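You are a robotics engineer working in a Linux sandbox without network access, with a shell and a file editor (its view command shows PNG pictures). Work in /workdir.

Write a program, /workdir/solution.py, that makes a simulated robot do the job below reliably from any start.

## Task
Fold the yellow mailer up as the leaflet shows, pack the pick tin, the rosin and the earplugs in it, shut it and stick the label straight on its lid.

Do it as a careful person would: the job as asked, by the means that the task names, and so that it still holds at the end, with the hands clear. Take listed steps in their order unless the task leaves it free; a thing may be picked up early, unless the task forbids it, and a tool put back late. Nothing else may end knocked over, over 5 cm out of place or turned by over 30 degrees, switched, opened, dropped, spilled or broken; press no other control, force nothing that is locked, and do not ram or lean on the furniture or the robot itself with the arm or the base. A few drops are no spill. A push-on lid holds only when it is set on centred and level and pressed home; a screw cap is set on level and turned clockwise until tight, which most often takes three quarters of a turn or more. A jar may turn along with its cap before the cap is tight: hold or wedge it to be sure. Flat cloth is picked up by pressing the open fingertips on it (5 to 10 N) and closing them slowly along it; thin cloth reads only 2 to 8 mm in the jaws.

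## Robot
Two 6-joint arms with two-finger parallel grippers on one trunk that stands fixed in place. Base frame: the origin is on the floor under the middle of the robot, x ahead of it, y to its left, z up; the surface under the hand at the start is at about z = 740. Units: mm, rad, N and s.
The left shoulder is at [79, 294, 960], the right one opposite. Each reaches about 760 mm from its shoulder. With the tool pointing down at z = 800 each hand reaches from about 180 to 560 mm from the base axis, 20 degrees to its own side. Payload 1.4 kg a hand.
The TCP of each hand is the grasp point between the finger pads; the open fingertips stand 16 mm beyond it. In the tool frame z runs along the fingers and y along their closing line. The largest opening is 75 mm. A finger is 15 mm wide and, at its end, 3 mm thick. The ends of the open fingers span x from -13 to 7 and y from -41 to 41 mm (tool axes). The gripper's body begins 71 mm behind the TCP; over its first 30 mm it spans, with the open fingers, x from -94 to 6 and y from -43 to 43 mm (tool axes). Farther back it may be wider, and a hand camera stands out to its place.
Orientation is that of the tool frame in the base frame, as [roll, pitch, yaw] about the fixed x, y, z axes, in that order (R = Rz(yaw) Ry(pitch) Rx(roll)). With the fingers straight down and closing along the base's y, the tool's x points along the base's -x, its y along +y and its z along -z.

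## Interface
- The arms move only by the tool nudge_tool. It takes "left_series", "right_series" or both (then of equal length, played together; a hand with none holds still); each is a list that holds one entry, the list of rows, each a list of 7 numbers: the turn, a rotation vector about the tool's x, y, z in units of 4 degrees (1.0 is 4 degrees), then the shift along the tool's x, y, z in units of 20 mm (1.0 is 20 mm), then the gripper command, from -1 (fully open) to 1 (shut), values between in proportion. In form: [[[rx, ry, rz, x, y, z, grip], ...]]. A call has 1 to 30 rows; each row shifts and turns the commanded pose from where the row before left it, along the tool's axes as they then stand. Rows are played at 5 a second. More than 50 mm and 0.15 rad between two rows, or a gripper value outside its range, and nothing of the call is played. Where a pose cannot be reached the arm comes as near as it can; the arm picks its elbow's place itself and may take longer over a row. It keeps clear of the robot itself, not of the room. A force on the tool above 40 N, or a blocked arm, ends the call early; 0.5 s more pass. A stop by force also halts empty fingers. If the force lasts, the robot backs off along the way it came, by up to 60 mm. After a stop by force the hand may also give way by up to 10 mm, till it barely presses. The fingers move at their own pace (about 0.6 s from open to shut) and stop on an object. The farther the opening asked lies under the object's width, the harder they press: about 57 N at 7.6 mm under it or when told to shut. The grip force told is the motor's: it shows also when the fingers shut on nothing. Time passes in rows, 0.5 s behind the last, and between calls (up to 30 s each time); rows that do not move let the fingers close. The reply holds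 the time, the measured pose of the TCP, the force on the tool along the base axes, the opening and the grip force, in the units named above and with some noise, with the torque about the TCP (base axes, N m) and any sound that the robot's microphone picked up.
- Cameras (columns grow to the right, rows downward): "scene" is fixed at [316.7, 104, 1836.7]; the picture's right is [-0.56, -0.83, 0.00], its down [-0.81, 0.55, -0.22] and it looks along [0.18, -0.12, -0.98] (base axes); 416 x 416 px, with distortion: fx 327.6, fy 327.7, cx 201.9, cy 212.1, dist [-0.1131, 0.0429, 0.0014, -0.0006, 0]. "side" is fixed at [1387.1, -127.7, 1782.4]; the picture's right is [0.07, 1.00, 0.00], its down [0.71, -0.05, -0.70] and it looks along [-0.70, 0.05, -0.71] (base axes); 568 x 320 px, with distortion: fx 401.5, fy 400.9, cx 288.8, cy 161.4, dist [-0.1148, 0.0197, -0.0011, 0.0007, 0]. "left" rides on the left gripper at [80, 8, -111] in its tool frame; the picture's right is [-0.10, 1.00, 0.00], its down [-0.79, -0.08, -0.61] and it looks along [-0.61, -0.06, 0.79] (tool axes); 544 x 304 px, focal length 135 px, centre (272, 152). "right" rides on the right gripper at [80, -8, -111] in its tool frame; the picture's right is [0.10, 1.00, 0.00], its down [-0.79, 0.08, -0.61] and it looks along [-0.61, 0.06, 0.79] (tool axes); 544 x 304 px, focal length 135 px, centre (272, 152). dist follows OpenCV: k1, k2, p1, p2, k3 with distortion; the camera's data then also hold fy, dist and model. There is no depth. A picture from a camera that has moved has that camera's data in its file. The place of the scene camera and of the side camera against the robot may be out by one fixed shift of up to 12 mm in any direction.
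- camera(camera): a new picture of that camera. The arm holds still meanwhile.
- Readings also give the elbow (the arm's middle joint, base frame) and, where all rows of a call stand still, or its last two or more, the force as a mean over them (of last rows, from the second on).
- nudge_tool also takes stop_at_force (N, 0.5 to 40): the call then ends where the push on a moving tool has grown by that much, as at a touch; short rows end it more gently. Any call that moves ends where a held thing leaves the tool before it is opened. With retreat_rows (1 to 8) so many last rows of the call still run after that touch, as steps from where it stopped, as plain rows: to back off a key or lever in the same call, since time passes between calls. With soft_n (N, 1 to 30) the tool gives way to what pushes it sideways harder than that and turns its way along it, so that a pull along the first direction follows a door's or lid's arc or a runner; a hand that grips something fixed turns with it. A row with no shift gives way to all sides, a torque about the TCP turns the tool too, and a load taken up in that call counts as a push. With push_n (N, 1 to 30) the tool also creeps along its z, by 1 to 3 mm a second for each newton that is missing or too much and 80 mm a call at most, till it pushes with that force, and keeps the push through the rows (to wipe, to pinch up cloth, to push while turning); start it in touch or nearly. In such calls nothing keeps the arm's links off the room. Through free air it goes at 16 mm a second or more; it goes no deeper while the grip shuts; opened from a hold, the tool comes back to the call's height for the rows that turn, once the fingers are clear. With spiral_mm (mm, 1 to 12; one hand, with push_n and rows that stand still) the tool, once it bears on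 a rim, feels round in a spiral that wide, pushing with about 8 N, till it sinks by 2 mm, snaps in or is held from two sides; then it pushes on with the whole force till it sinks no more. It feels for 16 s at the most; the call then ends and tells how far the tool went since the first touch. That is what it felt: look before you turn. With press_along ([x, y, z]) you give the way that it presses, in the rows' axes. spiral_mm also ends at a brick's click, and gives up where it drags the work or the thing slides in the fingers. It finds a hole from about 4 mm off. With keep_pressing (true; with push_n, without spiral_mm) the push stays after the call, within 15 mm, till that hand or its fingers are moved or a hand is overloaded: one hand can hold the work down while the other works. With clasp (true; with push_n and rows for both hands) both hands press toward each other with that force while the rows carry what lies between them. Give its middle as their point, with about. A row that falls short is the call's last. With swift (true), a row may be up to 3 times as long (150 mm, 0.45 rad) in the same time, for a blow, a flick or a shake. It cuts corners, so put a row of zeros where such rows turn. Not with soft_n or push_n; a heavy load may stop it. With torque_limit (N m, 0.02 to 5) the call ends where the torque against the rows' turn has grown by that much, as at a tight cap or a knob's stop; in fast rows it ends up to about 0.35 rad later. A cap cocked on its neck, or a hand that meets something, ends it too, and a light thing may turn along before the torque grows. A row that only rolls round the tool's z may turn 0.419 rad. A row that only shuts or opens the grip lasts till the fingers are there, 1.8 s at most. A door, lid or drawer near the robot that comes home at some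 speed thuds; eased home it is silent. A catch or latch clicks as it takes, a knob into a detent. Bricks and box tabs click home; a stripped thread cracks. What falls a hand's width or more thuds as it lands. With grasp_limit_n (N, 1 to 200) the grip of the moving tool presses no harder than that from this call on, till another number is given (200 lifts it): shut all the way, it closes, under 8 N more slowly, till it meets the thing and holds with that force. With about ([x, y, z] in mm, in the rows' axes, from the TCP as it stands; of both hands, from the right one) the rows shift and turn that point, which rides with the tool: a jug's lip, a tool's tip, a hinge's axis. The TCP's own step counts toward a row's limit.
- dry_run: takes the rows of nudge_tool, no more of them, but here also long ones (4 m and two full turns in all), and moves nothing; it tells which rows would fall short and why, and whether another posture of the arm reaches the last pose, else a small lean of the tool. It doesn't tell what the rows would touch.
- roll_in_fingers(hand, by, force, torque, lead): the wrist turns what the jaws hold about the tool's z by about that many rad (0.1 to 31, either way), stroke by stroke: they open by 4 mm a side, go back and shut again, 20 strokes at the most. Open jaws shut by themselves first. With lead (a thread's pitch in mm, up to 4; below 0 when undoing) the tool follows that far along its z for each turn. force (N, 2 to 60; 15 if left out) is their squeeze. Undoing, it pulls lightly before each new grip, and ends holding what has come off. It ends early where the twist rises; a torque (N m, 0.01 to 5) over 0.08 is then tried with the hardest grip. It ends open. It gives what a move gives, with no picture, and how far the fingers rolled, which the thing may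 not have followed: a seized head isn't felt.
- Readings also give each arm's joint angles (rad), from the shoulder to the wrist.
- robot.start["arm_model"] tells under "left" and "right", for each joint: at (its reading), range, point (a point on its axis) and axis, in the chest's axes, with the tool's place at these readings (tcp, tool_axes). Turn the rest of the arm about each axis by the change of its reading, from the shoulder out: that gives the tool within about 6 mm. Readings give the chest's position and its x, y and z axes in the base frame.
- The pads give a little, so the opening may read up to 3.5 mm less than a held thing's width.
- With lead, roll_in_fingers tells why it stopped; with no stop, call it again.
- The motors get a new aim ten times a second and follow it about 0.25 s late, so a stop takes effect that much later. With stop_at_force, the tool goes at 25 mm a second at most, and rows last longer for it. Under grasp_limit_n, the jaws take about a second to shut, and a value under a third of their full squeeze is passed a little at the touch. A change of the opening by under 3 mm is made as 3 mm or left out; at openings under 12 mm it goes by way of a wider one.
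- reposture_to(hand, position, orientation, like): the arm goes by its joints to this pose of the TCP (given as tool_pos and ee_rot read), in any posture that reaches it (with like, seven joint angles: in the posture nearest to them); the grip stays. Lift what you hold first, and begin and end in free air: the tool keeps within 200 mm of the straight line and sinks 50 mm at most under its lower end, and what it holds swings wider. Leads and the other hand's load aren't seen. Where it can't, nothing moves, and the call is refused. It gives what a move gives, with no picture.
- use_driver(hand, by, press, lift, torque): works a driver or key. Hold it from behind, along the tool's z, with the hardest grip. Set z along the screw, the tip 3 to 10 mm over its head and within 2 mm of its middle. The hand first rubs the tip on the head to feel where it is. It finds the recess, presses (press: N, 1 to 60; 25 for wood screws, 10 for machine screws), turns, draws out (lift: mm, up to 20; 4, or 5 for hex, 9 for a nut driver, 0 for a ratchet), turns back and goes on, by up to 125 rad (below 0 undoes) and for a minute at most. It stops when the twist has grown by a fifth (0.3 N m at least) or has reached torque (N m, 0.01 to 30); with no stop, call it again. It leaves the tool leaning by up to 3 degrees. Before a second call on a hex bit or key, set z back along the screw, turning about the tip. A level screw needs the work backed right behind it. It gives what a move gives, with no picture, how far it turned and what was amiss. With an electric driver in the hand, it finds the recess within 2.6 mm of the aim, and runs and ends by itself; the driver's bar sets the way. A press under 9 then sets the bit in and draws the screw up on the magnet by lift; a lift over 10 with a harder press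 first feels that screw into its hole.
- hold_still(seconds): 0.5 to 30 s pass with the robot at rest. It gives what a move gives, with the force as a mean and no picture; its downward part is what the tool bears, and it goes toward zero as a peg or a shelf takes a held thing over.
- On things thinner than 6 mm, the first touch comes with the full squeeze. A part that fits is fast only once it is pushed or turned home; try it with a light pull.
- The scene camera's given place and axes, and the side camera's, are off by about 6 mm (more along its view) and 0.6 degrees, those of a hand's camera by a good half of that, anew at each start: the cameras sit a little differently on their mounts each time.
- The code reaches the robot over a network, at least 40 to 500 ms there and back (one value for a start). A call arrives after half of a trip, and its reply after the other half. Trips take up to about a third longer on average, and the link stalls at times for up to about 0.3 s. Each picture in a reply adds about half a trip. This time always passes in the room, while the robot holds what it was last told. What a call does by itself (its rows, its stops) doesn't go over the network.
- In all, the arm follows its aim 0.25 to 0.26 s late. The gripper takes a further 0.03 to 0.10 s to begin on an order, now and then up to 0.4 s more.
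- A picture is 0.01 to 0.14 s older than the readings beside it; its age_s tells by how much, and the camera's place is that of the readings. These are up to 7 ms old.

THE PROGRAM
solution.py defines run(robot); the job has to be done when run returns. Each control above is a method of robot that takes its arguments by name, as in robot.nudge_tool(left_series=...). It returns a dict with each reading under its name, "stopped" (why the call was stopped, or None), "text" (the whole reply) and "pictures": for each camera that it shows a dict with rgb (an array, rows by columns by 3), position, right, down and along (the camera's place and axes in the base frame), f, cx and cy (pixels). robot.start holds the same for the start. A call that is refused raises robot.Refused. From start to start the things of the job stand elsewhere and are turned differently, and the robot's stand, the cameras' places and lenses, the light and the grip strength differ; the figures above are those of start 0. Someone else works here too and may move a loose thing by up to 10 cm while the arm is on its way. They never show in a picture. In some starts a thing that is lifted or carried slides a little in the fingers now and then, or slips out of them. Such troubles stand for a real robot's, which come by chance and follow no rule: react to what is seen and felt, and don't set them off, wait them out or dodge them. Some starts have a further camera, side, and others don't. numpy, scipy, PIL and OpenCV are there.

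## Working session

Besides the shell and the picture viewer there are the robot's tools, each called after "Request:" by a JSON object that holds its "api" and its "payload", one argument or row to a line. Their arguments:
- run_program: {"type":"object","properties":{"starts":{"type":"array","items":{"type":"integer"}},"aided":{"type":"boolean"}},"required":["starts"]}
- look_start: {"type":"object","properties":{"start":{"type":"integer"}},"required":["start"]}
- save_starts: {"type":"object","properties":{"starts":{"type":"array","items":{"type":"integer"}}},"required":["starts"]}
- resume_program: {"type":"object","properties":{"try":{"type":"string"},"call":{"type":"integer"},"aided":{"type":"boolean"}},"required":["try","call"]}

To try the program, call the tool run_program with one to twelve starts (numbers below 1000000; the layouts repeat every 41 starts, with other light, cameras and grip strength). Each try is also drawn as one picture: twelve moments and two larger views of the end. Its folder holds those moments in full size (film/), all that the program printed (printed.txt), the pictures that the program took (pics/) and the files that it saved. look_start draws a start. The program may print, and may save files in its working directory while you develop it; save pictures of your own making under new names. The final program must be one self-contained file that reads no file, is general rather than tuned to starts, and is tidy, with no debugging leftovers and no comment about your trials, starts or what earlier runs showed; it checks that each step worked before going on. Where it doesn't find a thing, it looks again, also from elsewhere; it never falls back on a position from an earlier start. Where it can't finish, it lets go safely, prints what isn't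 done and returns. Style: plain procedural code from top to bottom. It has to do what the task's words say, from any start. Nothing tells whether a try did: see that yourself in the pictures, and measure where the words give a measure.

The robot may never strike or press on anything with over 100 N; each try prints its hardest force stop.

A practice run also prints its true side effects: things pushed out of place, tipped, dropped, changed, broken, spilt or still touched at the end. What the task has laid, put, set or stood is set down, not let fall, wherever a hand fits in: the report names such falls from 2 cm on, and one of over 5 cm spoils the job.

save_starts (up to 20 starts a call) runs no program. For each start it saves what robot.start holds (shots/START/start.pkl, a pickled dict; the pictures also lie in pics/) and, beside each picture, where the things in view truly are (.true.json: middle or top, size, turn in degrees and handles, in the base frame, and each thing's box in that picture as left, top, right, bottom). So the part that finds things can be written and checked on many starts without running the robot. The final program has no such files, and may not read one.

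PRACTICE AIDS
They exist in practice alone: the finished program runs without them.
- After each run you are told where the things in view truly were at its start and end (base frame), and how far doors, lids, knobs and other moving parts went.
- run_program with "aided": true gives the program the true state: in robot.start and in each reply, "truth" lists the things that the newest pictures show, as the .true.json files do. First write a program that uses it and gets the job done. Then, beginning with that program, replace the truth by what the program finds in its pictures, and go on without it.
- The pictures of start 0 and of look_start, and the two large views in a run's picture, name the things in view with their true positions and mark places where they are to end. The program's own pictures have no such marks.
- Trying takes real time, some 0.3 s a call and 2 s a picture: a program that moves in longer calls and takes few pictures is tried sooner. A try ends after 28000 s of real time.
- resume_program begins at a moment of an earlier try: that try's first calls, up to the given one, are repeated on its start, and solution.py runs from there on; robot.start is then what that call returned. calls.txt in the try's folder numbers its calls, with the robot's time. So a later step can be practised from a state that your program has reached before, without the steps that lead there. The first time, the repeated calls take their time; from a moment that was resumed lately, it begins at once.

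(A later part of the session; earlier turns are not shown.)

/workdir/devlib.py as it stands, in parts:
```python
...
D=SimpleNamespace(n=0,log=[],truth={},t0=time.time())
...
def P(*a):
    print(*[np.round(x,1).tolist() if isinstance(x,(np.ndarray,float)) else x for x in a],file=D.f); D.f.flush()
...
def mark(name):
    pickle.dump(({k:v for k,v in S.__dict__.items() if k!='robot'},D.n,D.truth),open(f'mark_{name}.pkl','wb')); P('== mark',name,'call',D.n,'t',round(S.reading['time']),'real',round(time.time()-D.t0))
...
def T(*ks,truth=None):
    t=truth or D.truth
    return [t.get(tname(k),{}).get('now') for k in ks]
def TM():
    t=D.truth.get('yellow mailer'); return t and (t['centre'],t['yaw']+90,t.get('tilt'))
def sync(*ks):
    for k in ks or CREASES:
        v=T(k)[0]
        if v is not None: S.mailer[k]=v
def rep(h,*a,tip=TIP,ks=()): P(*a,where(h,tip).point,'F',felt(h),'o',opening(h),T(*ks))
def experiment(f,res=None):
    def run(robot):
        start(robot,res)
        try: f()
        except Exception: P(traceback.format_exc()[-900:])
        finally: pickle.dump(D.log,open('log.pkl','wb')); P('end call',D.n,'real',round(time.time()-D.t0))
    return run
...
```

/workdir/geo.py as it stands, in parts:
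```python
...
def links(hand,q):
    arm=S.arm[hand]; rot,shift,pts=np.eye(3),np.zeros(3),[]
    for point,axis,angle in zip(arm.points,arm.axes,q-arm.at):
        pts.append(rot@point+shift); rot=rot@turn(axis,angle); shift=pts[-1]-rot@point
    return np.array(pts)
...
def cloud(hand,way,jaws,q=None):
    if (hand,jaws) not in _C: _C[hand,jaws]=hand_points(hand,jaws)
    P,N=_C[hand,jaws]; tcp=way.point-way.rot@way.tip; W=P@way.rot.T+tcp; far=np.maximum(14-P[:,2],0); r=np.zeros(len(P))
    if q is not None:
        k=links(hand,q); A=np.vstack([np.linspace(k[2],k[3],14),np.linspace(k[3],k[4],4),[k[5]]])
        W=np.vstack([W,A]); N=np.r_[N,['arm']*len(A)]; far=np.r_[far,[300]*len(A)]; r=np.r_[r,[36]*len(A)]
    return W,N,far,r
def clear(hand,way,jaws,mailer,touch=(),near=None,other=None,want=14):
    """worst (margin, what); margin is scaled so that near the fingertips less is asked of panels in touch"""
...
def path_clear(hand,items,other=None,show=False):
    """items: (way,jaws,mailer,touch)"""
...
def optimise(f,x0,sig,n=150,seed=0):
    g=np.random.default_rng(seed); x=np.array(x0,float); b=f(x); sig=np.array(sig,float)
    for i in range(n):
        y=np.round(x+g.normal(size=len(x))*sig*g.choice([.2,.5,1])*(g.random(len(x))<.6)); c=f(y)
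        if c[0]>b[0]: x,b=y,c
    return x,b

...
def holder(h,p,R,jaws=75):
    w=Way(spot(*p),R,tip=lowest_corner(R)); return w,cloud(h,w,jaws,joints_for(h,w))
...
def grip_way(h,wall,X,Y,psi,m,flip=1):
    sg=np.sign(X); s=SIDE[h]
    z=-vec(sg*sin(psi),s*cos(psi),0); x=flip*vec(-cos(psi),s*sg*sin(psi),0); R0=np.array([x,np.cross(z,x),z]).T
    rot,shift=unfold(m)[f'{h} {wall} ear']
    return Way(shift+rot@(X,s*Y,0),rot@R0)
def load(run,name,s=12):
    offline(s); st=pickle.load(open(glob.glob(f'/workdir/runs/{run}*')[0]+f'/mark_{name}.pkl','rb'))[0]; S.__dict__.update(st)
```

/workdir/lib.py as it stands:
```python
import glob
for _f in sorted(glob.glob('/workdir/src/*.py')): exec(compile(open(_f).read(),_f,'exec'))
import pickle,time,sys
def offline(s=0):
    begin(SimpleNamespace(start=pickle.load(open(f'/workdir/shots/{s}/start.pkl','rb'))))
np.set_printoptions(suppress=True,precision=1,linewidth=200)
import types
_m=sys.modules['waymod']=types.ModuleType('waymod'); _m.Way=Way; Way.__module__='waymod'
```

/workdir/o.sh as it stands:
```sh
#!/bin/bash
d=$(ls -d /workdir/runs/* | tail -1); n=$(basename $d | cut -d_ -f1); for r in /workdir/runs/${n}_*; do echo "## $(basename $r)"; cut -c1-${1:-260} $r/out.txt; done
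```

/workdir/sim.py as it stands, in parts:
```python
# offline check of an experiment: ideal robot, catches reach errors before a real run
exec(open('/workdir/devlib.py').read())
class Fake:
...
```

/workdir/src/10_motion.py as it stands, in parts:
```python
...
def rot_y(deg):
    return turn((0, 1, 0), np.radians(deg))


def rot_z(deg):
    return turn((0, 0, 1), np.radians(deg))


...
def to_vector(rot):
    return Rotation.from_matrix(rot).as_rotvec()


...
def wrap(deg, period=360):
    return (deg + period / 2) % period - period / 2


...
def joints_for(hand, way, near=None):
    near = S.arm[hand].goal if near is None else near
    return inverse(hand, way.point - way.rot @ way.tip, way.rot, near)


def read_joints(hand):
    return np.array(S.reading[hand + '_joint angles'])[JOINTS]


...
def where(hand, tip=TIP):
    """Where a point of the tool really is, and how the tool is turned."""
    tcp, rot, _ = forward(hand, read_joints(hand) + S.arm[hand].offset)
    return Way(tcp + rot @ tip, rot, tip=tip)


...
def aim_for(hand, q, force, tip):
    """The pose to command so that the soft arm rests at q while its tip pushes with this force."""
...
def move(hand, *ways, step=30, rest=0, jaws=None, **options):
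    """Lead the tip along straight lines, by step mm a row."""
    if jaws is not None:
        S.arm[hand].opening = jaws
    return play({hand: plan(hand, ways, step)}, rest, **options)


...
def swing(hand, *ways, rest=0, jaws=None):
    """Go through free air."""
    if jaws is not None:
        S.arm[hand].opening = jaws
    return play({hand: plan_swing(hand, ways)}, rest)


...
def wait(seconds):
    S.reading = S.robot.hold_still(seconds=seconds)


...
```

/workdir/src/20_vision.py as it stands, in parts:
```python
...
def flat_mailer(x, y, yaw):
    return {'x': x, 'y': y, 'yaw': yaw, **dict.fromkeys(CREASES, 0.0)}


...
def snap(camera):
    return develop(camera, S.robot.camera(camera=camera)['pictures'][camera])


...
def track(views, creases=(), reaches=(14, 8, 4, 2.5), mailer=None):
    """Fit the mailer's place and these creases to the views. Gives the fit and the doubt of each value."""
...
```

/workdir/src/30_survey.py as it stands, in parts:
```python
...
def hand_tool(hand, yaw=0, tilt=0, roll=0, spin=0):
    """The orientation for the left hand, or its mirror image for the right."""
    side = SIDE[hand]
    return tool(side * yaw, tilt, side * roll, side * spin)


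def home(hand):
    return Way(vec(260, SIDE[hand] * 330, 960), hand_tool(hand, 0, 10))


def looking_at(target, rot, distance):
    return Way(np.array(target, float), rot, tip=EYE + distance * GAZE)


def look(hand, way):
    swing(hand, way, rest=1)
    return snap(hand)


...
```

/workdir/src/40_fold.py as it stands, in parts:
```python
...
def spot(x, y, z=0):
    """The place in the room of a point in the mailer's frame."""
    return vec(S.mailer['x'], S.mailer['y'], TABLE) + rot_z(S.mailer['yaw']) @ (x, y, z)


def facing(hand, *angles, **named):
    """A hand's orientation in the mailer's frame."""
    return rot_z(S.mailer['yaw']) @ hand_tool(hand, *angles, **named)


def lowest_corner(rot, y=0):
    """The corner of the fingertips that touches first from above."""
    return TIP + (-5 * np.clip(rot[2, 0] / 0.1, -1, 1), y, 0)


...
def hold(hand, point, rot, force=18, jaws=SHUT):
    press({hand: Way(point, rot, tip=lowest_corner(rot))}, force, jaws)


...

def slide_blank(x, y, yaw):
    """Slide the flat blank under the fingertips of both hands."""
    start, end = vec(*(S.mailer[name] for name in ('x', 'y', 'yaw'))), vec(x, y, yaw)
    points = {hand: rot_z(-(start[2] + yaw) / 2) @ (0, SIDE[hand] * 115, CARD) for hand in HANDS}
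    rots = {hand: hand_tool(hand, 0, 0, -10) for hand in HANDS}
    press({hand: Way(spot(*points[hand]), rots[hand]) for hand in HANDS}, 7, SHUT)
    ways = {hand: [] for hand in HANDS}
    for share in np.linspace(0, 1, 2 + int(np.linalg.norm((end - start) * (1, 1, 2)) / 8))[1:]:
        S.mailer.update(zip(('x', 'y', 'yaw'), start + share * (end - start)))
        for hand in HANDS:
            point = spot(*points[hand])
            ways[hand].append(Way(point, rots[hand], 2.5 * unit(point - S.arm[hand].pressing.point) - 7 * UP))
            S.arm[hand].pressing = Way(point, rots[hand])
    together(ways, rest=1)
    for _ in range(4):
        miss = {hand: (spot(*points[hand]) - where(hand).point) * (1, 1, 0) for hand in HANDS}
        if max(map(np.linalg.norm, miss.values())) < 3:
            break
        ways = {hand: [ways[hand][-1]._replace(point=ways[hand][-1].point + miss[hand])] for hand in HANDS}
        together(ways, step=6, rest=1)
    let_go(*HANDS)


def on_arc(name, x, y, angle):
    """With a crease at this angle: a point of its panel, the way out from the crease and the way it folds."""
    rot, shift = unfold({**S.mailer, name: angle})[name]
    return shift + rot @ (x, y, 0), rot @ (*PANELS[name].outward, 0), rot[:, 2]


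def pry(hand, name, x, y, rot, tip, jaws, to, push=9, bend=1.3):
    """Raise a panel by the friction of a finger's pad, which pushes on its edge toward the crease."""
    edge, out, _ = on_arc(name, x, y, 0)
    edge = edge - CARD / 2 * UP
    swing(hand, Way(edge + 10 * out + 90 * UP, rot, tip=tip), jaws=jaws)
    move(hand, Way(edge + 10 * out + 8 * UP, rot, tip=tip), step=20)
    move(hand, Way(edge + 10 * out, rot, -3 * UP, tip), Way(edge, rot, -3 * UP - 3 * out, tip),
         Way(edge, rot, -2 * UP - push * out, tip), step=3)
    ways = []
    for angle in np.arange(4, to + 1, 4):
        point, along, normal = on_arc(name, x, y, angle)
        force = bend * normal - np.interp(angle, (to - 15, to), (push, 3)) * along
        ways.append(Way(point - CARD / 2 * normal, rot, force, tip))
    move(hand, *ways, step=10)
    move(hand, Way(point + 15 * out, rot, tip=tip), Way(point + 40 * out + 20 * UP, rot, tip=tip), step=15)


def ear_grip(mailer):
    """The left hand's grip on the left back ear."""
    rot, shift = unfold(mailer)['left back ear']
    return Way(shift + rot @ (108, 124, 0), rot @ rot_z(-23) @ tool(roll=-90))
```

View /workdir/v/m.png

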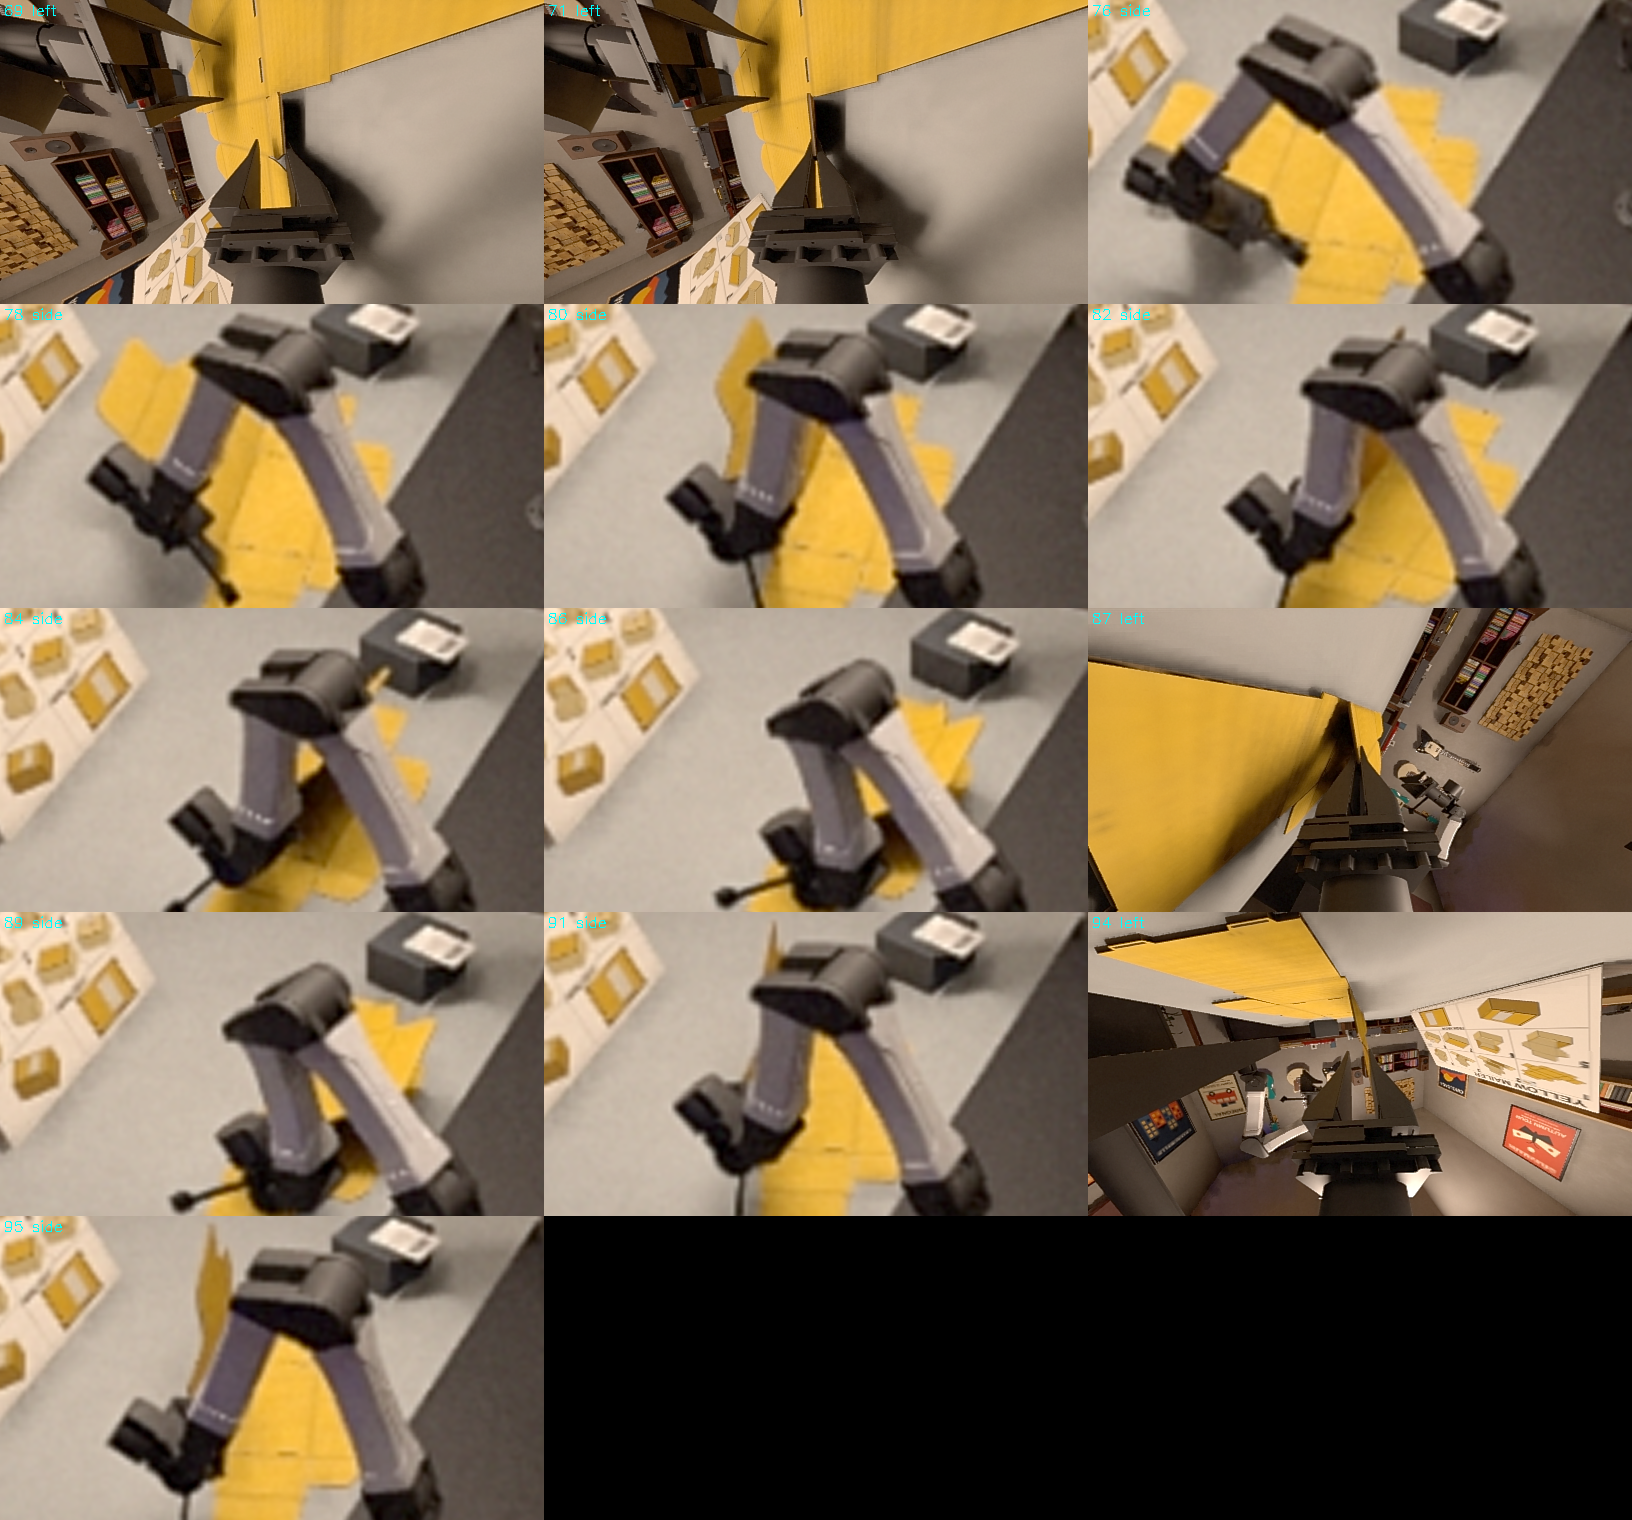

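```bash
cd /workdir
cat > t.py <<'E'
from geo import *
load('032','pinch')
L=pickle.load(open('runs/032_start12/log.pkl','rb'))
for e in L[2:9]:
    S.reading=e['reading']; S.arm=e['arm']; w=where('left'); q=read_joints('left')+S.arm['left'].offset
    W,N,far,r=cloud('left',w,3,q); z=W[:,2]-r-TABLE
    g=ear_grip(e['mailer']); W2,N2,_,r2=cloud('left',g,3); z2=W2[:,2]-TABLE
    print(e['n'],{n:round(z[N==n].min()) for n in sorted(set(N))},'cmd',{n:round(z2[N2==n].min()) for n in sorted(set(N2))},np.degrees(q-S.arm['left'].offset),np.degrees(to_vector(w.rot@g.rot.T)))
E
python3 t.py | sed "s/np.str_//g"
```

```text
76 {('arm'): 103, ('cam'): 85, ('f+'): 29, ('f-'): 33, ('motor'): 95, ('rail'): 59} cmd {('cam'): 85, ('f+'): 32, ('f-'): 37, ('motor'): 100, ('rail'): 63} [  4.9  45.  100.8  30.4  45.7   0.3] [0.2 2.7 1.2]
78 {('arm'): 120, ('cam'): 50, ('f+'): 38, ('f-'): 42, ('motor'): 112, ('rail'): 66} cmd {('cam'): 50, ('f+'): 42, ('f-'): 45, ('motor'): 117, ('rail'): 71} [  5.6  30.4 127.7  -3.4  44.7  -6.5] [-0.3  3.2  1. ]
80 {('arm'): 110, ('cam'): 13, ('f+'): 40, ('f-'): 42, ('motor'): 105, ('rail'): 64} cmd {('cam'): 16, ('f+'): 45, ('f-'): 47, ('motor'): 111, ('rail'): 73} [  4.5  30.1 138.3 -23.3  35.3 -25. ] [-2.   6.2 -0.4]
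82 {('arm'): 103, ('cam'): 3, ('f+'): 42, ('f-'): 41, ('motor'): 100, ('rail'): 65} cmd {('cam'): 11, ('f+'): 45, ('f-'): 44, ('motor'): 103, ('rail'): 65} [  4.5  32.9 136.8 -23.9  28.7 -56.3] [-2.6  5.6 -1.4]
84 {('arm'): 92, ('cam'): 14, ('f+'): 37, ('f-'): 34, ('motor'): 88, ('rail'): 44} cmd {('cam'): 29, ('f+'): 40, ('f-'): 36, ('motor'): 91, ('rail'): 47} [  6.8  34.7 138.9 -27.4  29.8 -84.8] [-4.3  5.5 -3.9]
86 {('arm'): 67, ('cam'): 34, ('f+'): 35, ('f-'): 30, ('motor'): 63, ('rail'): 25} cmd {('cam'): 47, ('f+'): 28, ('f-'): 23, ('motor'): 58, ('rail'): 23} [  9.7  43.8 148.9 -62.4  35.4 -94.4] [-7.1  6.  -5. ]
87 {('arm'): 67, ('cam'): 34, ('f+'): 35, ('f-'): 30, ('motor'): 63, ('rail'): 25} cmd {('cam'): 47, ('f+'): 28, ('f-'): 23, ('motor'): 58, ('rail'): 23} [  9.7  43.8 148.9 -62.4  35.4 -94.4] [-7.1  6.  -5. ]
```

```bash
cd /workdir
cat > t.py <<'E'
from geo import *
offline(12)
def lean(h,lam,tilt,yaw=-90): return rot_z(S.mailer['yaw'])@rot_y(-lam)@hand_tool(h,yaw,tilt)
for xm in (390,420):
  S.mailer={**flat_mailer(xm,0,0),'back':84}
  hw,hc=holder('right',(15,-50,3),facing('right',-85,22),0)
  print('holder',[clear('right',hw,0,{**S.mailer,'front':a},('bottom','table'))[0] for a in (0,90,110,125,142)])
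  for lam,tilt in((20,0),(15,10)):
    R=lean('left',lam,tilt); sg=np.sign(R[0,1]); tip=lowest_corner(R,-10*sg)
    it=[(Way(on_arc('front',-132.5,-25,a)[0],R,tip=tip),20,{**S.mailer,'front':a},('front','table')) for a in (0,20,40,60,80)]
    print(xm,lam,tilt,sg,path_clear('left',it,hc))
  for lam,tilt in((20,35),(10,35),(15,25)):
    R=lean('left',lam,tilt); tip=lowest_corner(R,-12*sg)
    it=[(Way(on_arc('front',-115,50,a)[0]-on_arc('front',-115,50,a)[2]*2,R,tip=tip),24,{**S.mailer,'front':a},('front',)) for a in (70,90,110,125,142)]
    print(xm,lam,tilt,path_clear('left',it,hc,show=lam==20))
E
python3 t.py | sed "s/np.str_//g"
```

```text
holder [(-3.2, 'arm/tuck'), (-3.2, 'arm/tuck'), (-3.2, 'arm/tuck'), (-3.2, 'arm/tuck'), (-3.2, 'arm/tuck')]
390 20 0 1.0 (-12.5, 'arm/other arm', 4)
390 15 10 1.0 (-20.4, 'arm/other arm', 4)
0 (9.3, 'f-/front') [ 43.  11. 144. -13.  77. -49.]
1 (14.1, 'f-/front') [ 40.  13. 140. -10.  75. -51.]
2 (7.6, 'f+/other rail') [ 38.  16. 136.  -9.  74. -53.]
3 (4.4, 'f+/other rail') [ 36.  19. 134. -10.  73. -54.]
4 (-4.1, 'f+/other rail') [ 35.  23. 132. -11.  72. -55.]
390 20 35 (-4.1, 'f+/other rail', 4)
390 10 35 (-3.3, 'f+/other rail', 4)
390 15 25 (-13.5, 'f+/other f+', 4)
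holder [(-4.1, 'arm/tuck'), (-4.1, 'arm/tuck'), (-4.1, 'arm/tuck'), (-4.1, 'arm/tuck'), (-4.1, 'arm/tuck')]
420 20 0 1.0 (-19.0, 'arm/other arm', 4)
420 15 10 1.0 (-25.2, 'arm/other arm', 4)
0 (9.3, 'f-/front') [ 39.  15. 138. -11.  74. -52.]
1 (14.1, 'f-/front') [ 37.  17. 134.  -8.  73. -54.]
2 (7.6, 'f+/other rail') [ 35.  20. 130.  -6.  72. -56.]
3 (4.4, 'f+/other rail') [ 33.  23. 128.  -6.  71. -57.]
4 (-4.1, 'f+/other rail') [ 32.  27. 125.  -7.  70. -58.]
420 20 35 (-4.1, 'f+/other rail', 4)
420 10 35 (-3.3, 'f+/other rail', 4)
420 15 25 (-13.5, 'f+/other f+', 4)
```

```bash
cd /workdir && cat > t.py <<'E'
from geo import *
offline(12)
def lean(h,lam,tilt,yaw=-90): return rot_z(S.mailer['yaw'])@rot_y(-lam)@hand_tool(h,yaw,tilt)
S.mailer={**flat_mailer(400,0,0),'back':84}
def f(x,show=False):
    hx,hy,hyaw,ht,y1,t1,y2,t2,l2=x
    if not(y1<=-20 or y1>=20): return (-99,'')
    hw,hc=holder('right',(hx,hy,3),facing('right',hyaw,ht),0)
    r=[min(clear('right',hw,0,{**S.mailer,'front':a},('bottom','table'))[0] for a in (90,110,125,142))]
    R=lean('left',20,t1); tip=lowest_corner(R,-10)
    r.append(path_clear('left',[(Way(on_arc('front',-132.5,y1,a)[0],R,tip=tip),20,{**S.mailer,'front':a},('front','table')) for a in (0,40,75)],hc))
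    R=lean('left',l2,t2); tip=lowest_corner(R,-12)
    r.append(path_clear('left',[(Way(on_arc('front',-115,y2,a)[0]-on_arc('front',-115,y2,a)[2]*2,R,tip=tip),24,{**S.mailer,'front':a},('front',)) for a in (70,110,142)],hc))
    if show: print(r)
    return (min(min(c[0] for c in r),9)-.05*abs(y1-hy)-.02*abs(y2-hy),)
x,b=optimise(f,[15,-55,-75,25,-20,25,65,35,20],[6,10,8,6,10,8,10,6,5],n=250); print(x,b); f(x,True)
E
time python3 t.py | sed "s/np.str_//g"
```

```text
[ 22. -37. -79.  37. -37.  24.  59.  30.   8.] (np.float64(-2.12),)
[(-0.2, 'f+/front'), (12.5, 'f-/table', 0), (3.2, 'f+/other f+', 2)]
real	0m26.853s
user	0m24.569s
sys	0m0.087s
```

```bash
cd /workdir && python3 - <<'E'
s=open('src/40_fold.py').read()
s=s.replace('''def slide_blank(x, y, yaw):
    """Slide the flat blank under the fingertips of both hands."""
    start, end = vec(*(S.mailer[name] for name in ('x', 'y', 'yaw'))), vec(x, y, yaw)
    points = {hand: rot_z(-(start[2] + yaw) / 2) @ (0, SIDE[hand] * 115, CARD) for hand in HANDS}
''','''def slide(x, y, yaw, points):
    """Slide the mailer under the fingertips of both hands."""
    start, end = vec(*(S.mailer[name] for name in ('x', 'y', 'yaw'))), vec(x, y, yaw)
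''')
s=s.replace('''        force = bend * normal - np.interp(angle, (to - 15, to), (push, 3)) * along
        ways.append(Way(point - CARD / 2 * normal, rot, force, tip))
    move(hand, *ways, step=10)
    move(hand, Way(point + 15 * out, rot, tip=tip), Way(point + 40 * out + 20 * UP, rot, tip=tip), step=15)
''','''        ways.append(Way(point - CARD / 2 * normal, rot, bend * normal - push * along, tip))
    move(hand, *ways, step=10, rest=3)
    move(hand, Way(point + 20 * along, rot, tip=tip), Way(point + 20 * along + 40 * out, rot, tip=tip), step=15)


def leaning(hand, back, aside):
    """Jaws opening toward the front and back; the hand leans toward the front and out to its own side."""
    return rot_z(S.mailer['yaw']) @ rot_y(-back) @ hand_tool(hand, -90, aside)


def shove(name, x, y, rot, tip, bite, angles, bend, push):
    """Ways for a finger's pad that pushes a panel at its edge (x, y), with bite mm of the pad beyond the edge."""
    ways = []
    for angle in angles:
        edge, along, normal = on_arc(name, x, y, angle)
        beyond = rot[:, 2] if rot[:, 2] @ normal < 0 else -along
        force = bend * normal - np.interp(angle, *push) * along
        ways.append(Way(edge - CARD / 2 * normal + bite * beyond, rot, force, tip))
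    return ways
''')
open('src/40_fold.py','w').write(s)
E
cat >> devlib.py <<'E'
def truth_state(off=(7.5,-3.3,-1)):
    sync(); c,y,_=TM(); S.mailer.update(x=c[0]+off[0],y=c[1]+off[1],yaw=wrap(y)+off[2])
def see(h,way,ks=(),tag=''):
    D.tag=tag; v=look(h,way); D.tag=''; truth_state(); m0=dict(S.mailer); m,d=track([v],ks)
    P('see',tag,*[f"{k}:{m[k]:.1f}({m0[k]:.1f})~{d[k]:.1f}" for k in d]); S.mailer.update({k:m[k] for k in('x','y','yaw')})
E
cat > solution.py <<'E'
exec(open('/workdir/devlib.py').read())
def exp():
    h='left'; ks=('back','front','left front ear')
    truth_state()
    w=where(h); move(h,Way(w.point+vec(0,30,60),w.rot)); swing(h,Way(spot(-20,220,150),facing(h,0,0,-20)))
    see(h,looking_at(spot(0,60,30),facing('left',-40,10,-30),280),('back','lid','left back ear'))
    slide(405,0,0,{k:vec(-20,SIDE[k]*200,3) for k in HANDS})
    swing(h,home(h)); swing('right',home('right'))
    see(h,looking_at(spot(0,30,30),facing('left',-40,10,-30),280),('back','lid','left back ear'))
    swing(h,home(h))
    hold('right',spot(25,-37,3),facing('right',-79,37),18); rep('right','held')
    see(h,looking_at(spot(-60,60,0),facing('left',-50,10,-30),230))
    mark('held')
    R=leaning(h,20,24); tip=lowest_corner(R,-10)
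    pry(h,'front',-132.5,-30,R,tip,20,76,9,2.7)
    see(h,looking_at(spot(-90,60,20),facing('left',-60,10,-30),230),('front','back'))
    mark('pried')
    R=leaning(h,12,30); tip=lowest_corner(R,-12); a0=S.mailer['front']
    sh=lambda A,b=3:shove('front',-132.5,60,R,tip,18,A,b,((40,70),(3,0)))
    w=sh([a0],0)[0]._replace(force=vec(0,0,0)); out=rot_z(S.mailer['yaw'])@(-15,0,0)
    swing(h,w._replace(point=w.point+out+70*UP),jaws=24); move(h,w._replace(point=w.point+out),w,step=10)
    for A in (np.arange(a0,80,4),np.arange(80,111,4),np.arange(112,141,4),[144,148]):
        W=sh(A); move(h,*W,step=10,rest=1); snap(h); rep(h,A[-1],W[-1].point,tip=tip,ks=ks); P('   ',TM())
    wait(12); snap(h); rep(h,'held',tip=tip,ks=ks)
    W=sh(np.arange(135,60,-8),0); move(h,*W,W[-1]._replace(point=W[-1].point+out+60*UP),step=12)
    see(h,looking_at(spot(-30,60,30),facing('left',-60,10,-30),230),('front','back'))
    mark('front')
run=experiment(exp,('032','back'))
E
```

```text
(no output)
```

Request:
{"api": "resume_program", "payload": {
  "try": "032_start12",
  "call": 95,
  "aided": true
}}

```text
start 12: the program ran to its end; ended at 292 s after 44 calls; force stops 1, the hardest at 40 N; side effects: merch mailer is still touched; picture: runs/033_start12/film.png
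truly, at the start (base frame, mm): yellow mailer middle [334.0, 1.0, 741.0], turned -89.0 degrees; pick tin middle [260.0, 361.0, 748.0], turned -108.0 degrees; yellow mailer inside top [338.0, 1.0, 743.0], turned -89.0 degrees; rosin middle [469.0, 374.0, 748.0], turned -80.0 degrees; earplugs middle [374.0, 350.0, 748.0], turned -97.0 degrees; label middle [342.0, -362.0, 815.0], turned -102.0 degrees; yellow mailer left inner wall middle [330.0, 221.0, 741.0], turned to 0.0 degrees (shut 90.0, open 0.0); yellow mailer left wall top middle [330.0, 181.0, 741.0], turned to 0.0 degrees (shut 90.0, open 0.0); yellow mailer front wall middle [238.0, -1.0, 741.0], turned to 0.0 degrees (shut 90.0, open 0.0); yellow mailer right front ear middle [241.0, -128.0, 741.0], turned to -0.0 degrees (shut 90.0, open 0.0); yellow mailer left outer wall middle [331.0, 141.0, 741.0], turned to -0.0 degrees (shut 90.0, open 0.0); yellow mailer right outer wall middle [336.0, -140.0, 741.0], turned to -0.0 degrees (shut 90.0, open 0.0); yellow mailer left back ear middle [426.0, 129.0, 741.0], turned to 0.0 degrees (shut 90.0, open 0.0); yellow mailer right wall top middle [337.0, -180.0, 741.0], turned to 0.0 degrees (shut 90.0, open 0.0); yellow mailer back wall middle [430.0, 2.0, 741.0], turned to -0.0 degrees (shut 90.0, open 0.0); yellow mailer left front ear middle [237.0, 125.0, 741.0], turned to -0.0 degrees (shut 90.0, open 0.0)
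truly, at the end (base frame, mm): yellow mailer middle [405.0, 3.0, 741.0], turned -86.0 degrees; pick tin middle [260.0, 361.0, 748.0], turned -108.0 degrees; yellow mailer inside top [409.0, 3.0, 743.0], turned -86.0 degrees; rosin middle [469.0, 374.0, 748.0], turned -80.0 degrees; earplugs middle [374.0, 350.0, 748.0], turned -97.0 degrees; label middle [342.0, -362.0, 815.0], turned -102.0 degrees; yellow mailer back wall middle [472.0, 8.0, 778.0], turned to 77.1 degrees (shut 90.0, open 0.0); yellow mailer left outer wall middle [395.0, 143.0, 742.0], turned to 0.0 degrees (shut 90.0, open 0.0); yellow mailer right outer wall middle [415.0, -137.0, 742.0], turned to 0.0 degrees (shut 90.0, open 0.0); yellow mailer right back ear middle [484.0, -118.0, 776.0], turned to -7.3 degrees (shut 90.0, open 0.0); yellow mailer left front ear middle [302.0, 123.0, 742.0], turned to 1.0 degrees (shut 90.0, open 0.0); yellow mailer left wall top middle [392.0, 184.0, 742.0], turned to -0.1 degrees (shut 90.0, open 0.0); yellow mailer left back ear middle [463.0, 134.0, 776.0], turned to -0.1 degrees (shut 90.0, open 0.0); yellow mailer left inner wall middle [389.0, 223.0, 741.0], turned to 0.1 degrees (shut 90.0, open 0.0); yellow mailer front wall middle [310.0, -4.0, 742.0], turned to 0.5 degrees (shut 90.0, open 0.0); yellow mailer right front ear middle [320.0, -130.0, 742.0], turned to 0.9 degrees (shut 90.0, open 0.0)
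truly, parts that move: yellow mailer left inner wall turns from 90 (shut) to 0 (open) degrees: 0 at the start, 0 to 0.1 on the way, 0.1 at the end; yellow mailer left wall top turns from 90 (shut) to 0 (open) degrees: 0 at the start, -0.1 to 0 on the way, -0.1 at the end; yellow mailer front wall turns from 90 (shut) to 0 (open) degrees: 0 at the start, 0 to 3.3 on the way, 0.5 at the end; yellow mailer right front ear turns from 90 (shut) to 0 (open) degrees: -0 at the start, -0 to 0.9 on the way, 0.9 at the end; yellow mailer left outer wall turns from 90 (shut) to 0 (open) degrees: -0 at the start, -0.1 to 1.7 on the way, 0 at the end; yellow mailer right outer wall turns from 90 (shut) to 0 (open) degrees: -0 at the start, -0 to 0.2 on the way, 0 at the end; yellow mailer left back ear turns from 90 (shut) to 0 (open) degrees: 0 at the start, -13.6 to 41.9 on the way, -0.1 at the end; yellow mailer right wall top turns from 90 (shut) to 0 (open) degrees: 0 at the start, 0 to 0 on the way, 0 at the end
```

```bash
cd /workdir && ./o.sh | grep -v '^ *[~^F]'; python3 mont.py - -9:
```

```text
## 033_start12
see  x:399.1(399.5)~0.2 y:-8.0(-7.3)~0.2 yaw:19.7(20.0)~0.1 back:85.8(83.9)~2.2 lid:-3.2(0.3)~3.0 left back ear:-2.3(-0.1)~2.1
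see  x:406.2(406.5)~0.2 y:-2.6(-1.3)~0.2 yaw:3.3(3.0)~0.1 back:81.2(80.2)~1.0 lid:-5.4(0.2)~2.2 left back ear:-2.5(-0.1)~1.8
held [426.4, -39.7, 743.7] F [-1.1, -1.8, 21.6] o 0.0 []
see  x:406.0(406.5)~0.2 y:-3.0(-1.3)~0.1 yaw:3.4(3.0)~0.1
== mark held call 117 t 235 real 192
  ! 122 None ['left hand out of reach, approached as far as the arm can: row 2 (row 2: the arm would meet the other arm; short by 5.0 mm and 0.017 rad)']
see  x:413.6(411.5)~0.5 y:-0.1(-0.3)~0.2 yaw:3.6(3.0)~0.2 front:1.1(0.8)~1.0 back:76.9(77.2)~0.8
== mark pried call 124 t 252 real 224
  ! 126 stopped in row 8 (left hand): the force on the tool passed its limit at 40 N (the readings are from after the stop); the commanded pose is now the measured one []
76.8 [336.6, 46.2, 797.5] [360.1, 41.8, 806.6] F [-1.6, 0.4, -0.8] o 24.0 [77.1, 0.6, 1.1]
    ([405.0, 3.0, 741.0], 4.0, 0)
108 [366.7, 57.1, 794.7] [387.1, 58.5, 800.6] F [-1.2, -0.5, -0.4] o 24.0 [77.1, 0.6, 1.1]
    ([405.0, 3.0, 741.0], 4.0, 0)
140 [392.5, 58.7, 778.3] [400.2, 63.5, 777.5] F [-1.2, 1.2, 1.0] o 24.0 [77.1, 0.6, 1.1]
    ([405.0, 3.0, 741.0], 4.0, 0)
148 [397.2, 59.0, 772.2] [403.1, 65.2, 768.5] F [-1.8, 1.0, 0.7] o 24.0 [77.1, 0.6, 1.1]
    ([405.0, 3.0, 741.0], 4.0, 0)
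held [403.9, 64.8, 768.5] F [-1.4, 0.6, 0.6] o 24.0 [77.1, 0.5, 1.0]
see  x:412.8(412.5)~0.4 y:-0.4(-0.3)~0.1 yaw:3.2(3.0)~0.1 front:0.5(0.5)~0.5 back:75.0(77.1)~0.6
== mark front call 139 t 292 real 298
end call 139 real 298
```

View /workdir/v/m.png

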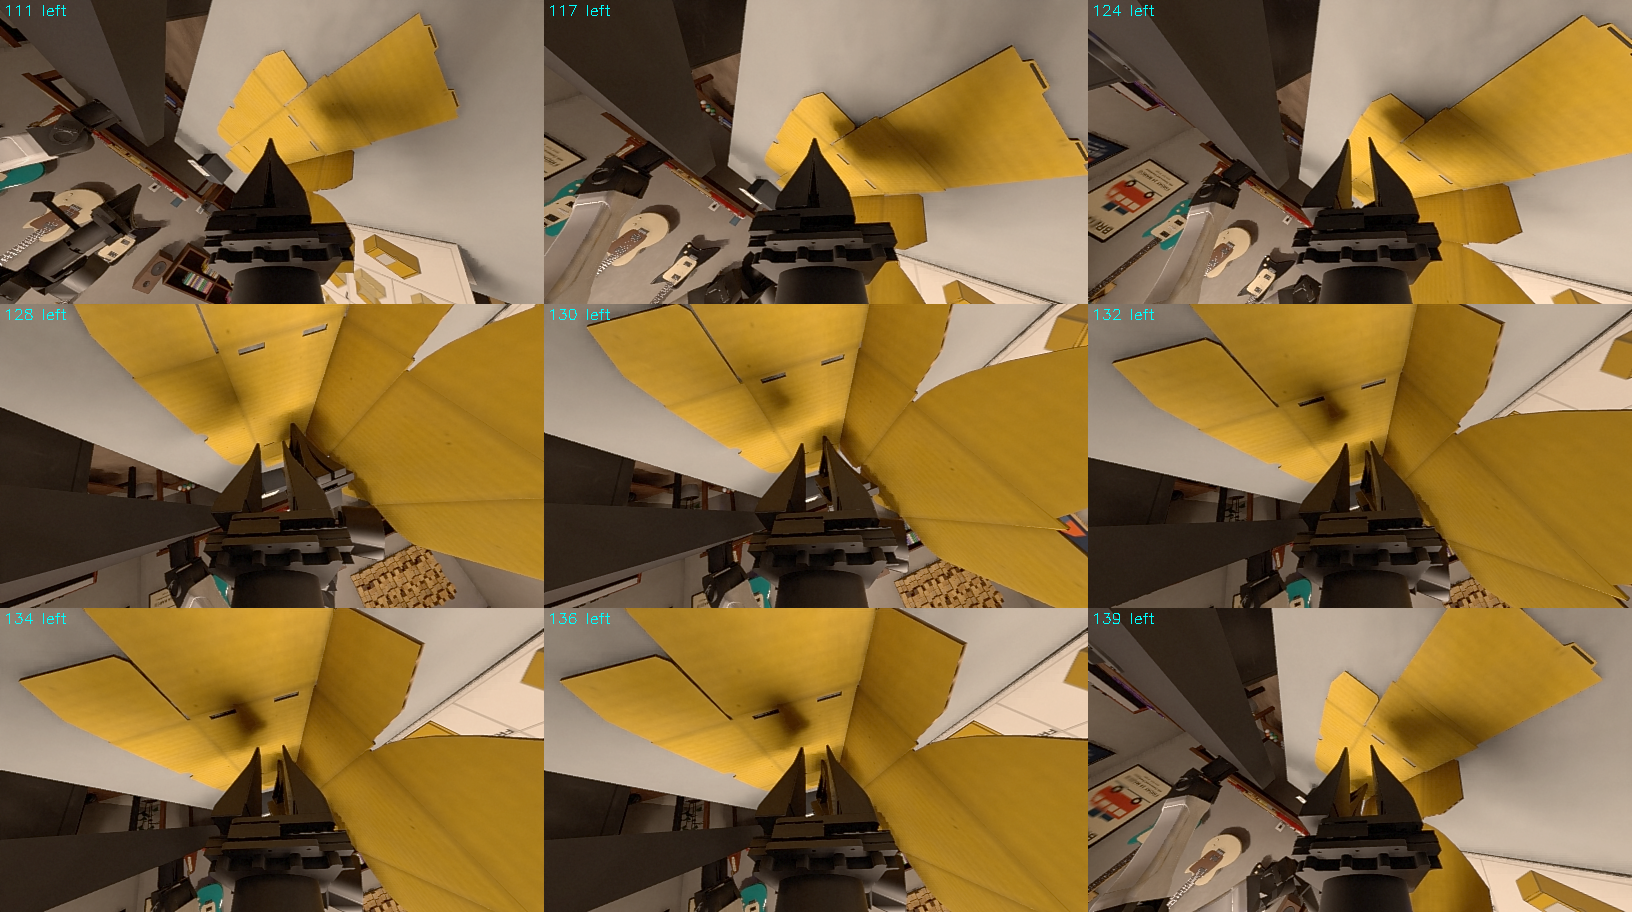

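```bash
cd /workdir && sed -n '116,126p' runs/033_start12/calls.txt | cut -c1-200; cat > t.py <<'E'
from geo import *
from scipy.spatial import cKDTree
load('033','held')
hw=where('right'); q=read_joints('right')+S.arm['right'].offset; hc=cloud('right',hw,0,q); print(links('right',q))
R=leaning('left',20,24); tip=lowest_corner(R,-10)
for a in (0,4,8,40):
    E,u,n=on_arc('front',-132.5,-30,a); w=Way(E,R,tip=tip); q=joints_for('left',w)
    t,r=aim_for('left',q,2.7*n-9*u,tip); w2=Way(t,r,tip=vec(0,0,0))
    for ww in (w,w2):
        W,N,far,r=cloud('left',ww,20,joints_for('left',ww)); d,j=cKDTree(hc[0]).query(W); d=d-r-hc[3][j]; i=d.argmin(); print(a,d[i].round(),N[i],hc[1][j[i]],W[i],hc[0][j[i]], ww.point+ww.rot@(tip-ww.tip))
print(links('left',q))
E
python3 t.py | sed "s/np.str_//g"
```

```text
116 234.6 s nudge_tool
117 234.8 s camera
118 238.1 s nudge_tool
119 239.9 s nudge_tool
120 242.4 s nudge_tool
121 247.6 s nudge_tool
122 248.8 s nudge_tool
123 251.8 s nudge_tool
124 252.0 s camera
125 255.1 s nudge_tool
126 257.5 s nudge_tool
[[  60.  -299.9  919.3]
 [  77.7 -290.6  960.2]
 [ 233.8 -208.2 1156.6]
 [ 396.6 -122.1  984.3]
 [ 453.4  -92.2  930.3]
 [ 423.   -88.7  887. ]]
0 90.0 f+ rail [288.8 -82.1 839.9] [377.7 -93.7 832. ] [275.5 -40.8 741.5]
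0 44.0 f+ rail [340.2 -51.9 815.6] [380.9 -67.5 824. ] [329.6 -38.9 776. ]
4 90.0 f+ rail [289.6 -75.9 842.4] [378.7 -87.  836.9] [275.7 -40.8 746.6]
4 45.0 f+ rail [339.7 -49.4 818.6] [381.9 -60.8 828.9] [328.8 -35.9 779.3]
8 90.0 f+ rail [290.7 -69.6 844.9] [379.6 -80.3 841.8] [276.2 -40.8 751.7]
8 42.0 f+ rail [343.1 -48.5 819.4] [381.9 -60.8 828.9] [330.5 -36.6 784.9]
40 72.0 f+ rail [310.9 -52.1 815.4] [380.9 -67.5 824. ] [292.7 -39.8 788.7]
40 39.0 f+ rail [347.3 -34.2 835.2] [384.9 -40.8 843.6] [332.3 -20.4 802.4]
[[  60.   300.1  919.3]
 [  69.8  282.7  960.2]
 [ 126.5  182.1 1197.6]
 [ 218.9   18.1 1029.6]
 [ 254.   -44.1  985.7]
 [ 249.1  -28.2  935.4]]
```

```bash
cd /workdir
cat > t.py <<'E'
from geo import *
offline(12)
E=list(range(-40,71,10)); print(E)
for X,Y,psi in ((-112,124,35),):
 for yaw in (-10,5,20):
  print(X,Y,psi,'yaw',yaw)
  for a,xm in ((0,420),(0,470),(30,430),(60,430),(90,430),(120,430),(143,430),(143,390)):
    row=[]
    for e in E:
        m={**flat_mailer(xm,0,yaw),'back':82,'front':a,'left front ear':e}
        c,q=clear('left',grip_way('left','front',X,Y,psi,m),3,m,('left front ear','front'))
        row.append('  .     ' if q is None else f'{c[0]:3.0f}{c[1][:1]}{c[1].split("/")[-1].split()[-1][:3]:4s}')
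    print(f'{a:3d} {xm}',' '.join(row))
E
time python3 t.py
```

```text
[-40, -30, -20, -10, 0, 10, 20, 30, 40, 50, 60, 70]
-112 124 35 yaw -10
  0 420   .        .        .        .        .        .      -12rtab    5fear    5fear    5fear    5fear    5fear 
  0 470   .        .        .        .        .        .      -12rtab    5fear    5fear    5fear    5fear    5fear 
 30 430   .        .        .        .      -39rtab   -1rtab    5fear    5fear    5fear    5fear    5fear    5fear 
 60 430   .        .      -42rtab  -18rtab    0ftab    5fear    5fear    5fear    5fear    5fear    5fear  -12awin 
 90 430   .        .        5fear    5fear    5fear    5fear    5fear    .        .        .        .        .     
120 430   .        .        5fear    5fear   -2rinn    .        .        .        .        .        .        .     
143 430   .        .        1cwin    .        .        .        .        .        .        .        .        .     
143 390   .        .        1cwin   -1rinn    .        .        .        .        .        .        .        .     
-112 124 35 yaw 5
  0 420   .        .        .        .        .        .        .        .        .        5fear    5fear    5fear 
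  0 470   .        .        .        .        .        .        .        .        5fear    5fear    5fear    5fear 
 30 430   .        .        .        .        .        .        5fear    5fear    5fear    5fear    5fear    5fear 
 60 430   .        .        .        .        0ftab    5fear    5fear    5fear    5fear    5fear    4awin  -12awin 
 90 430   .        .        .        .        5fear    5fear    5fear    5fear    5fear    .        .        .     
120 430   .        .        .        .       -2rinn  -18rtab  -42rtab    .        .        .        .        .     
143 430   .        .        .       -1rinn  -28rtab    .        .        .        .        .        .        .     
143 390   .        .        .       -1rinn  -28rtab    .        .        .        .        .        .        .     
-112 124 35 yaw 20
  0 420   .        .        .        .        .        .        .        .        .        5fear    5fear    5fear 
  0 470   .        .        .        .        .        .        .        .        3jjoi    5fear    5fear    5fear 
 30 430   .        .        .        .        .        .        .        5fear    5fear    5fear    5fear    5fear 
 60 430   .        .        .        .        .        3jjoi    5fear    5fear    5fear    5fear    4awin   -8awin 
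 90 430   .        .        .        .        .        .        5fear    5fear    5fear   -2rear   -4fear    .     
120 430   .        .        .        .        .      -18rtab  -42rtab  -67rtab    .        .        .        .     
143 430   .        .        .        .        .      -71rtab    .        .        .        .        .        .     
143 390   .        .        .        .        .      -71rtab  -134rtab    .        .        .        .        .     
real	0m6.628s
user	0m6.164s
sys	0m0.091s
```

```bash
cd /workdir && cat > t.py <<'E'
exec(open('devlib.py').read())
L=pickle.load(open('runs/033_start12/log.pkl','rb'))
for e in L[:5]: print(e['n'],T('back','right back ear','right wing','left wing',truth=e['truth']))
E
python3 t.py; python3 - <<'E'
import cv2,glob
f=sorted(glob.glob('/workdir/runs/033_start12/film/*')); print(f)
im=[cv2.imread(x) for x in f[:6]]; print(im[0].shape)
import numpy as np
cv2.imwrite('/workdir/v/m.png',np.vstack([np.hstack(im[i:i+3]) for i in (0,3)]))
E
```

```text
99 [83.9, 0.0, 0.0, -12.6]
111 [80.2, -7.3, 0.0, -12.6]
117 [77.2, -7.3, 0.0, -12.6]
124 [77.2, -7.3, 0.0, -12.6]
128 [77.1, -7.3, 0.0, -12.6]
['/workdir/runs/033_start12/film/00_133s.png', '/workdir/runs/033_start12/film/01_141s.png', '/workdir/runs/033_start12/film/02_157s.png', '/workdir/runs/033_start12/film/03_167s.png', '/workdir/runs/033_start12/film/04_181s.png', '/workdir/runs/033_start12/film/05_191s.png', '/workdir/runs/033_start12/film/06_214s.png', '/workdir/runs/033_start12/film/07_227s.png', '/workdir/runs/033_start12/film/08_240s.png', '/workdir/runs/033_start12/film/09_255s.png', '/workdir/runs/033_start12/film/10_283s.png', '/workdir/runs/033_start12/film/11_292s.png']
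(400, 640, 3)
```

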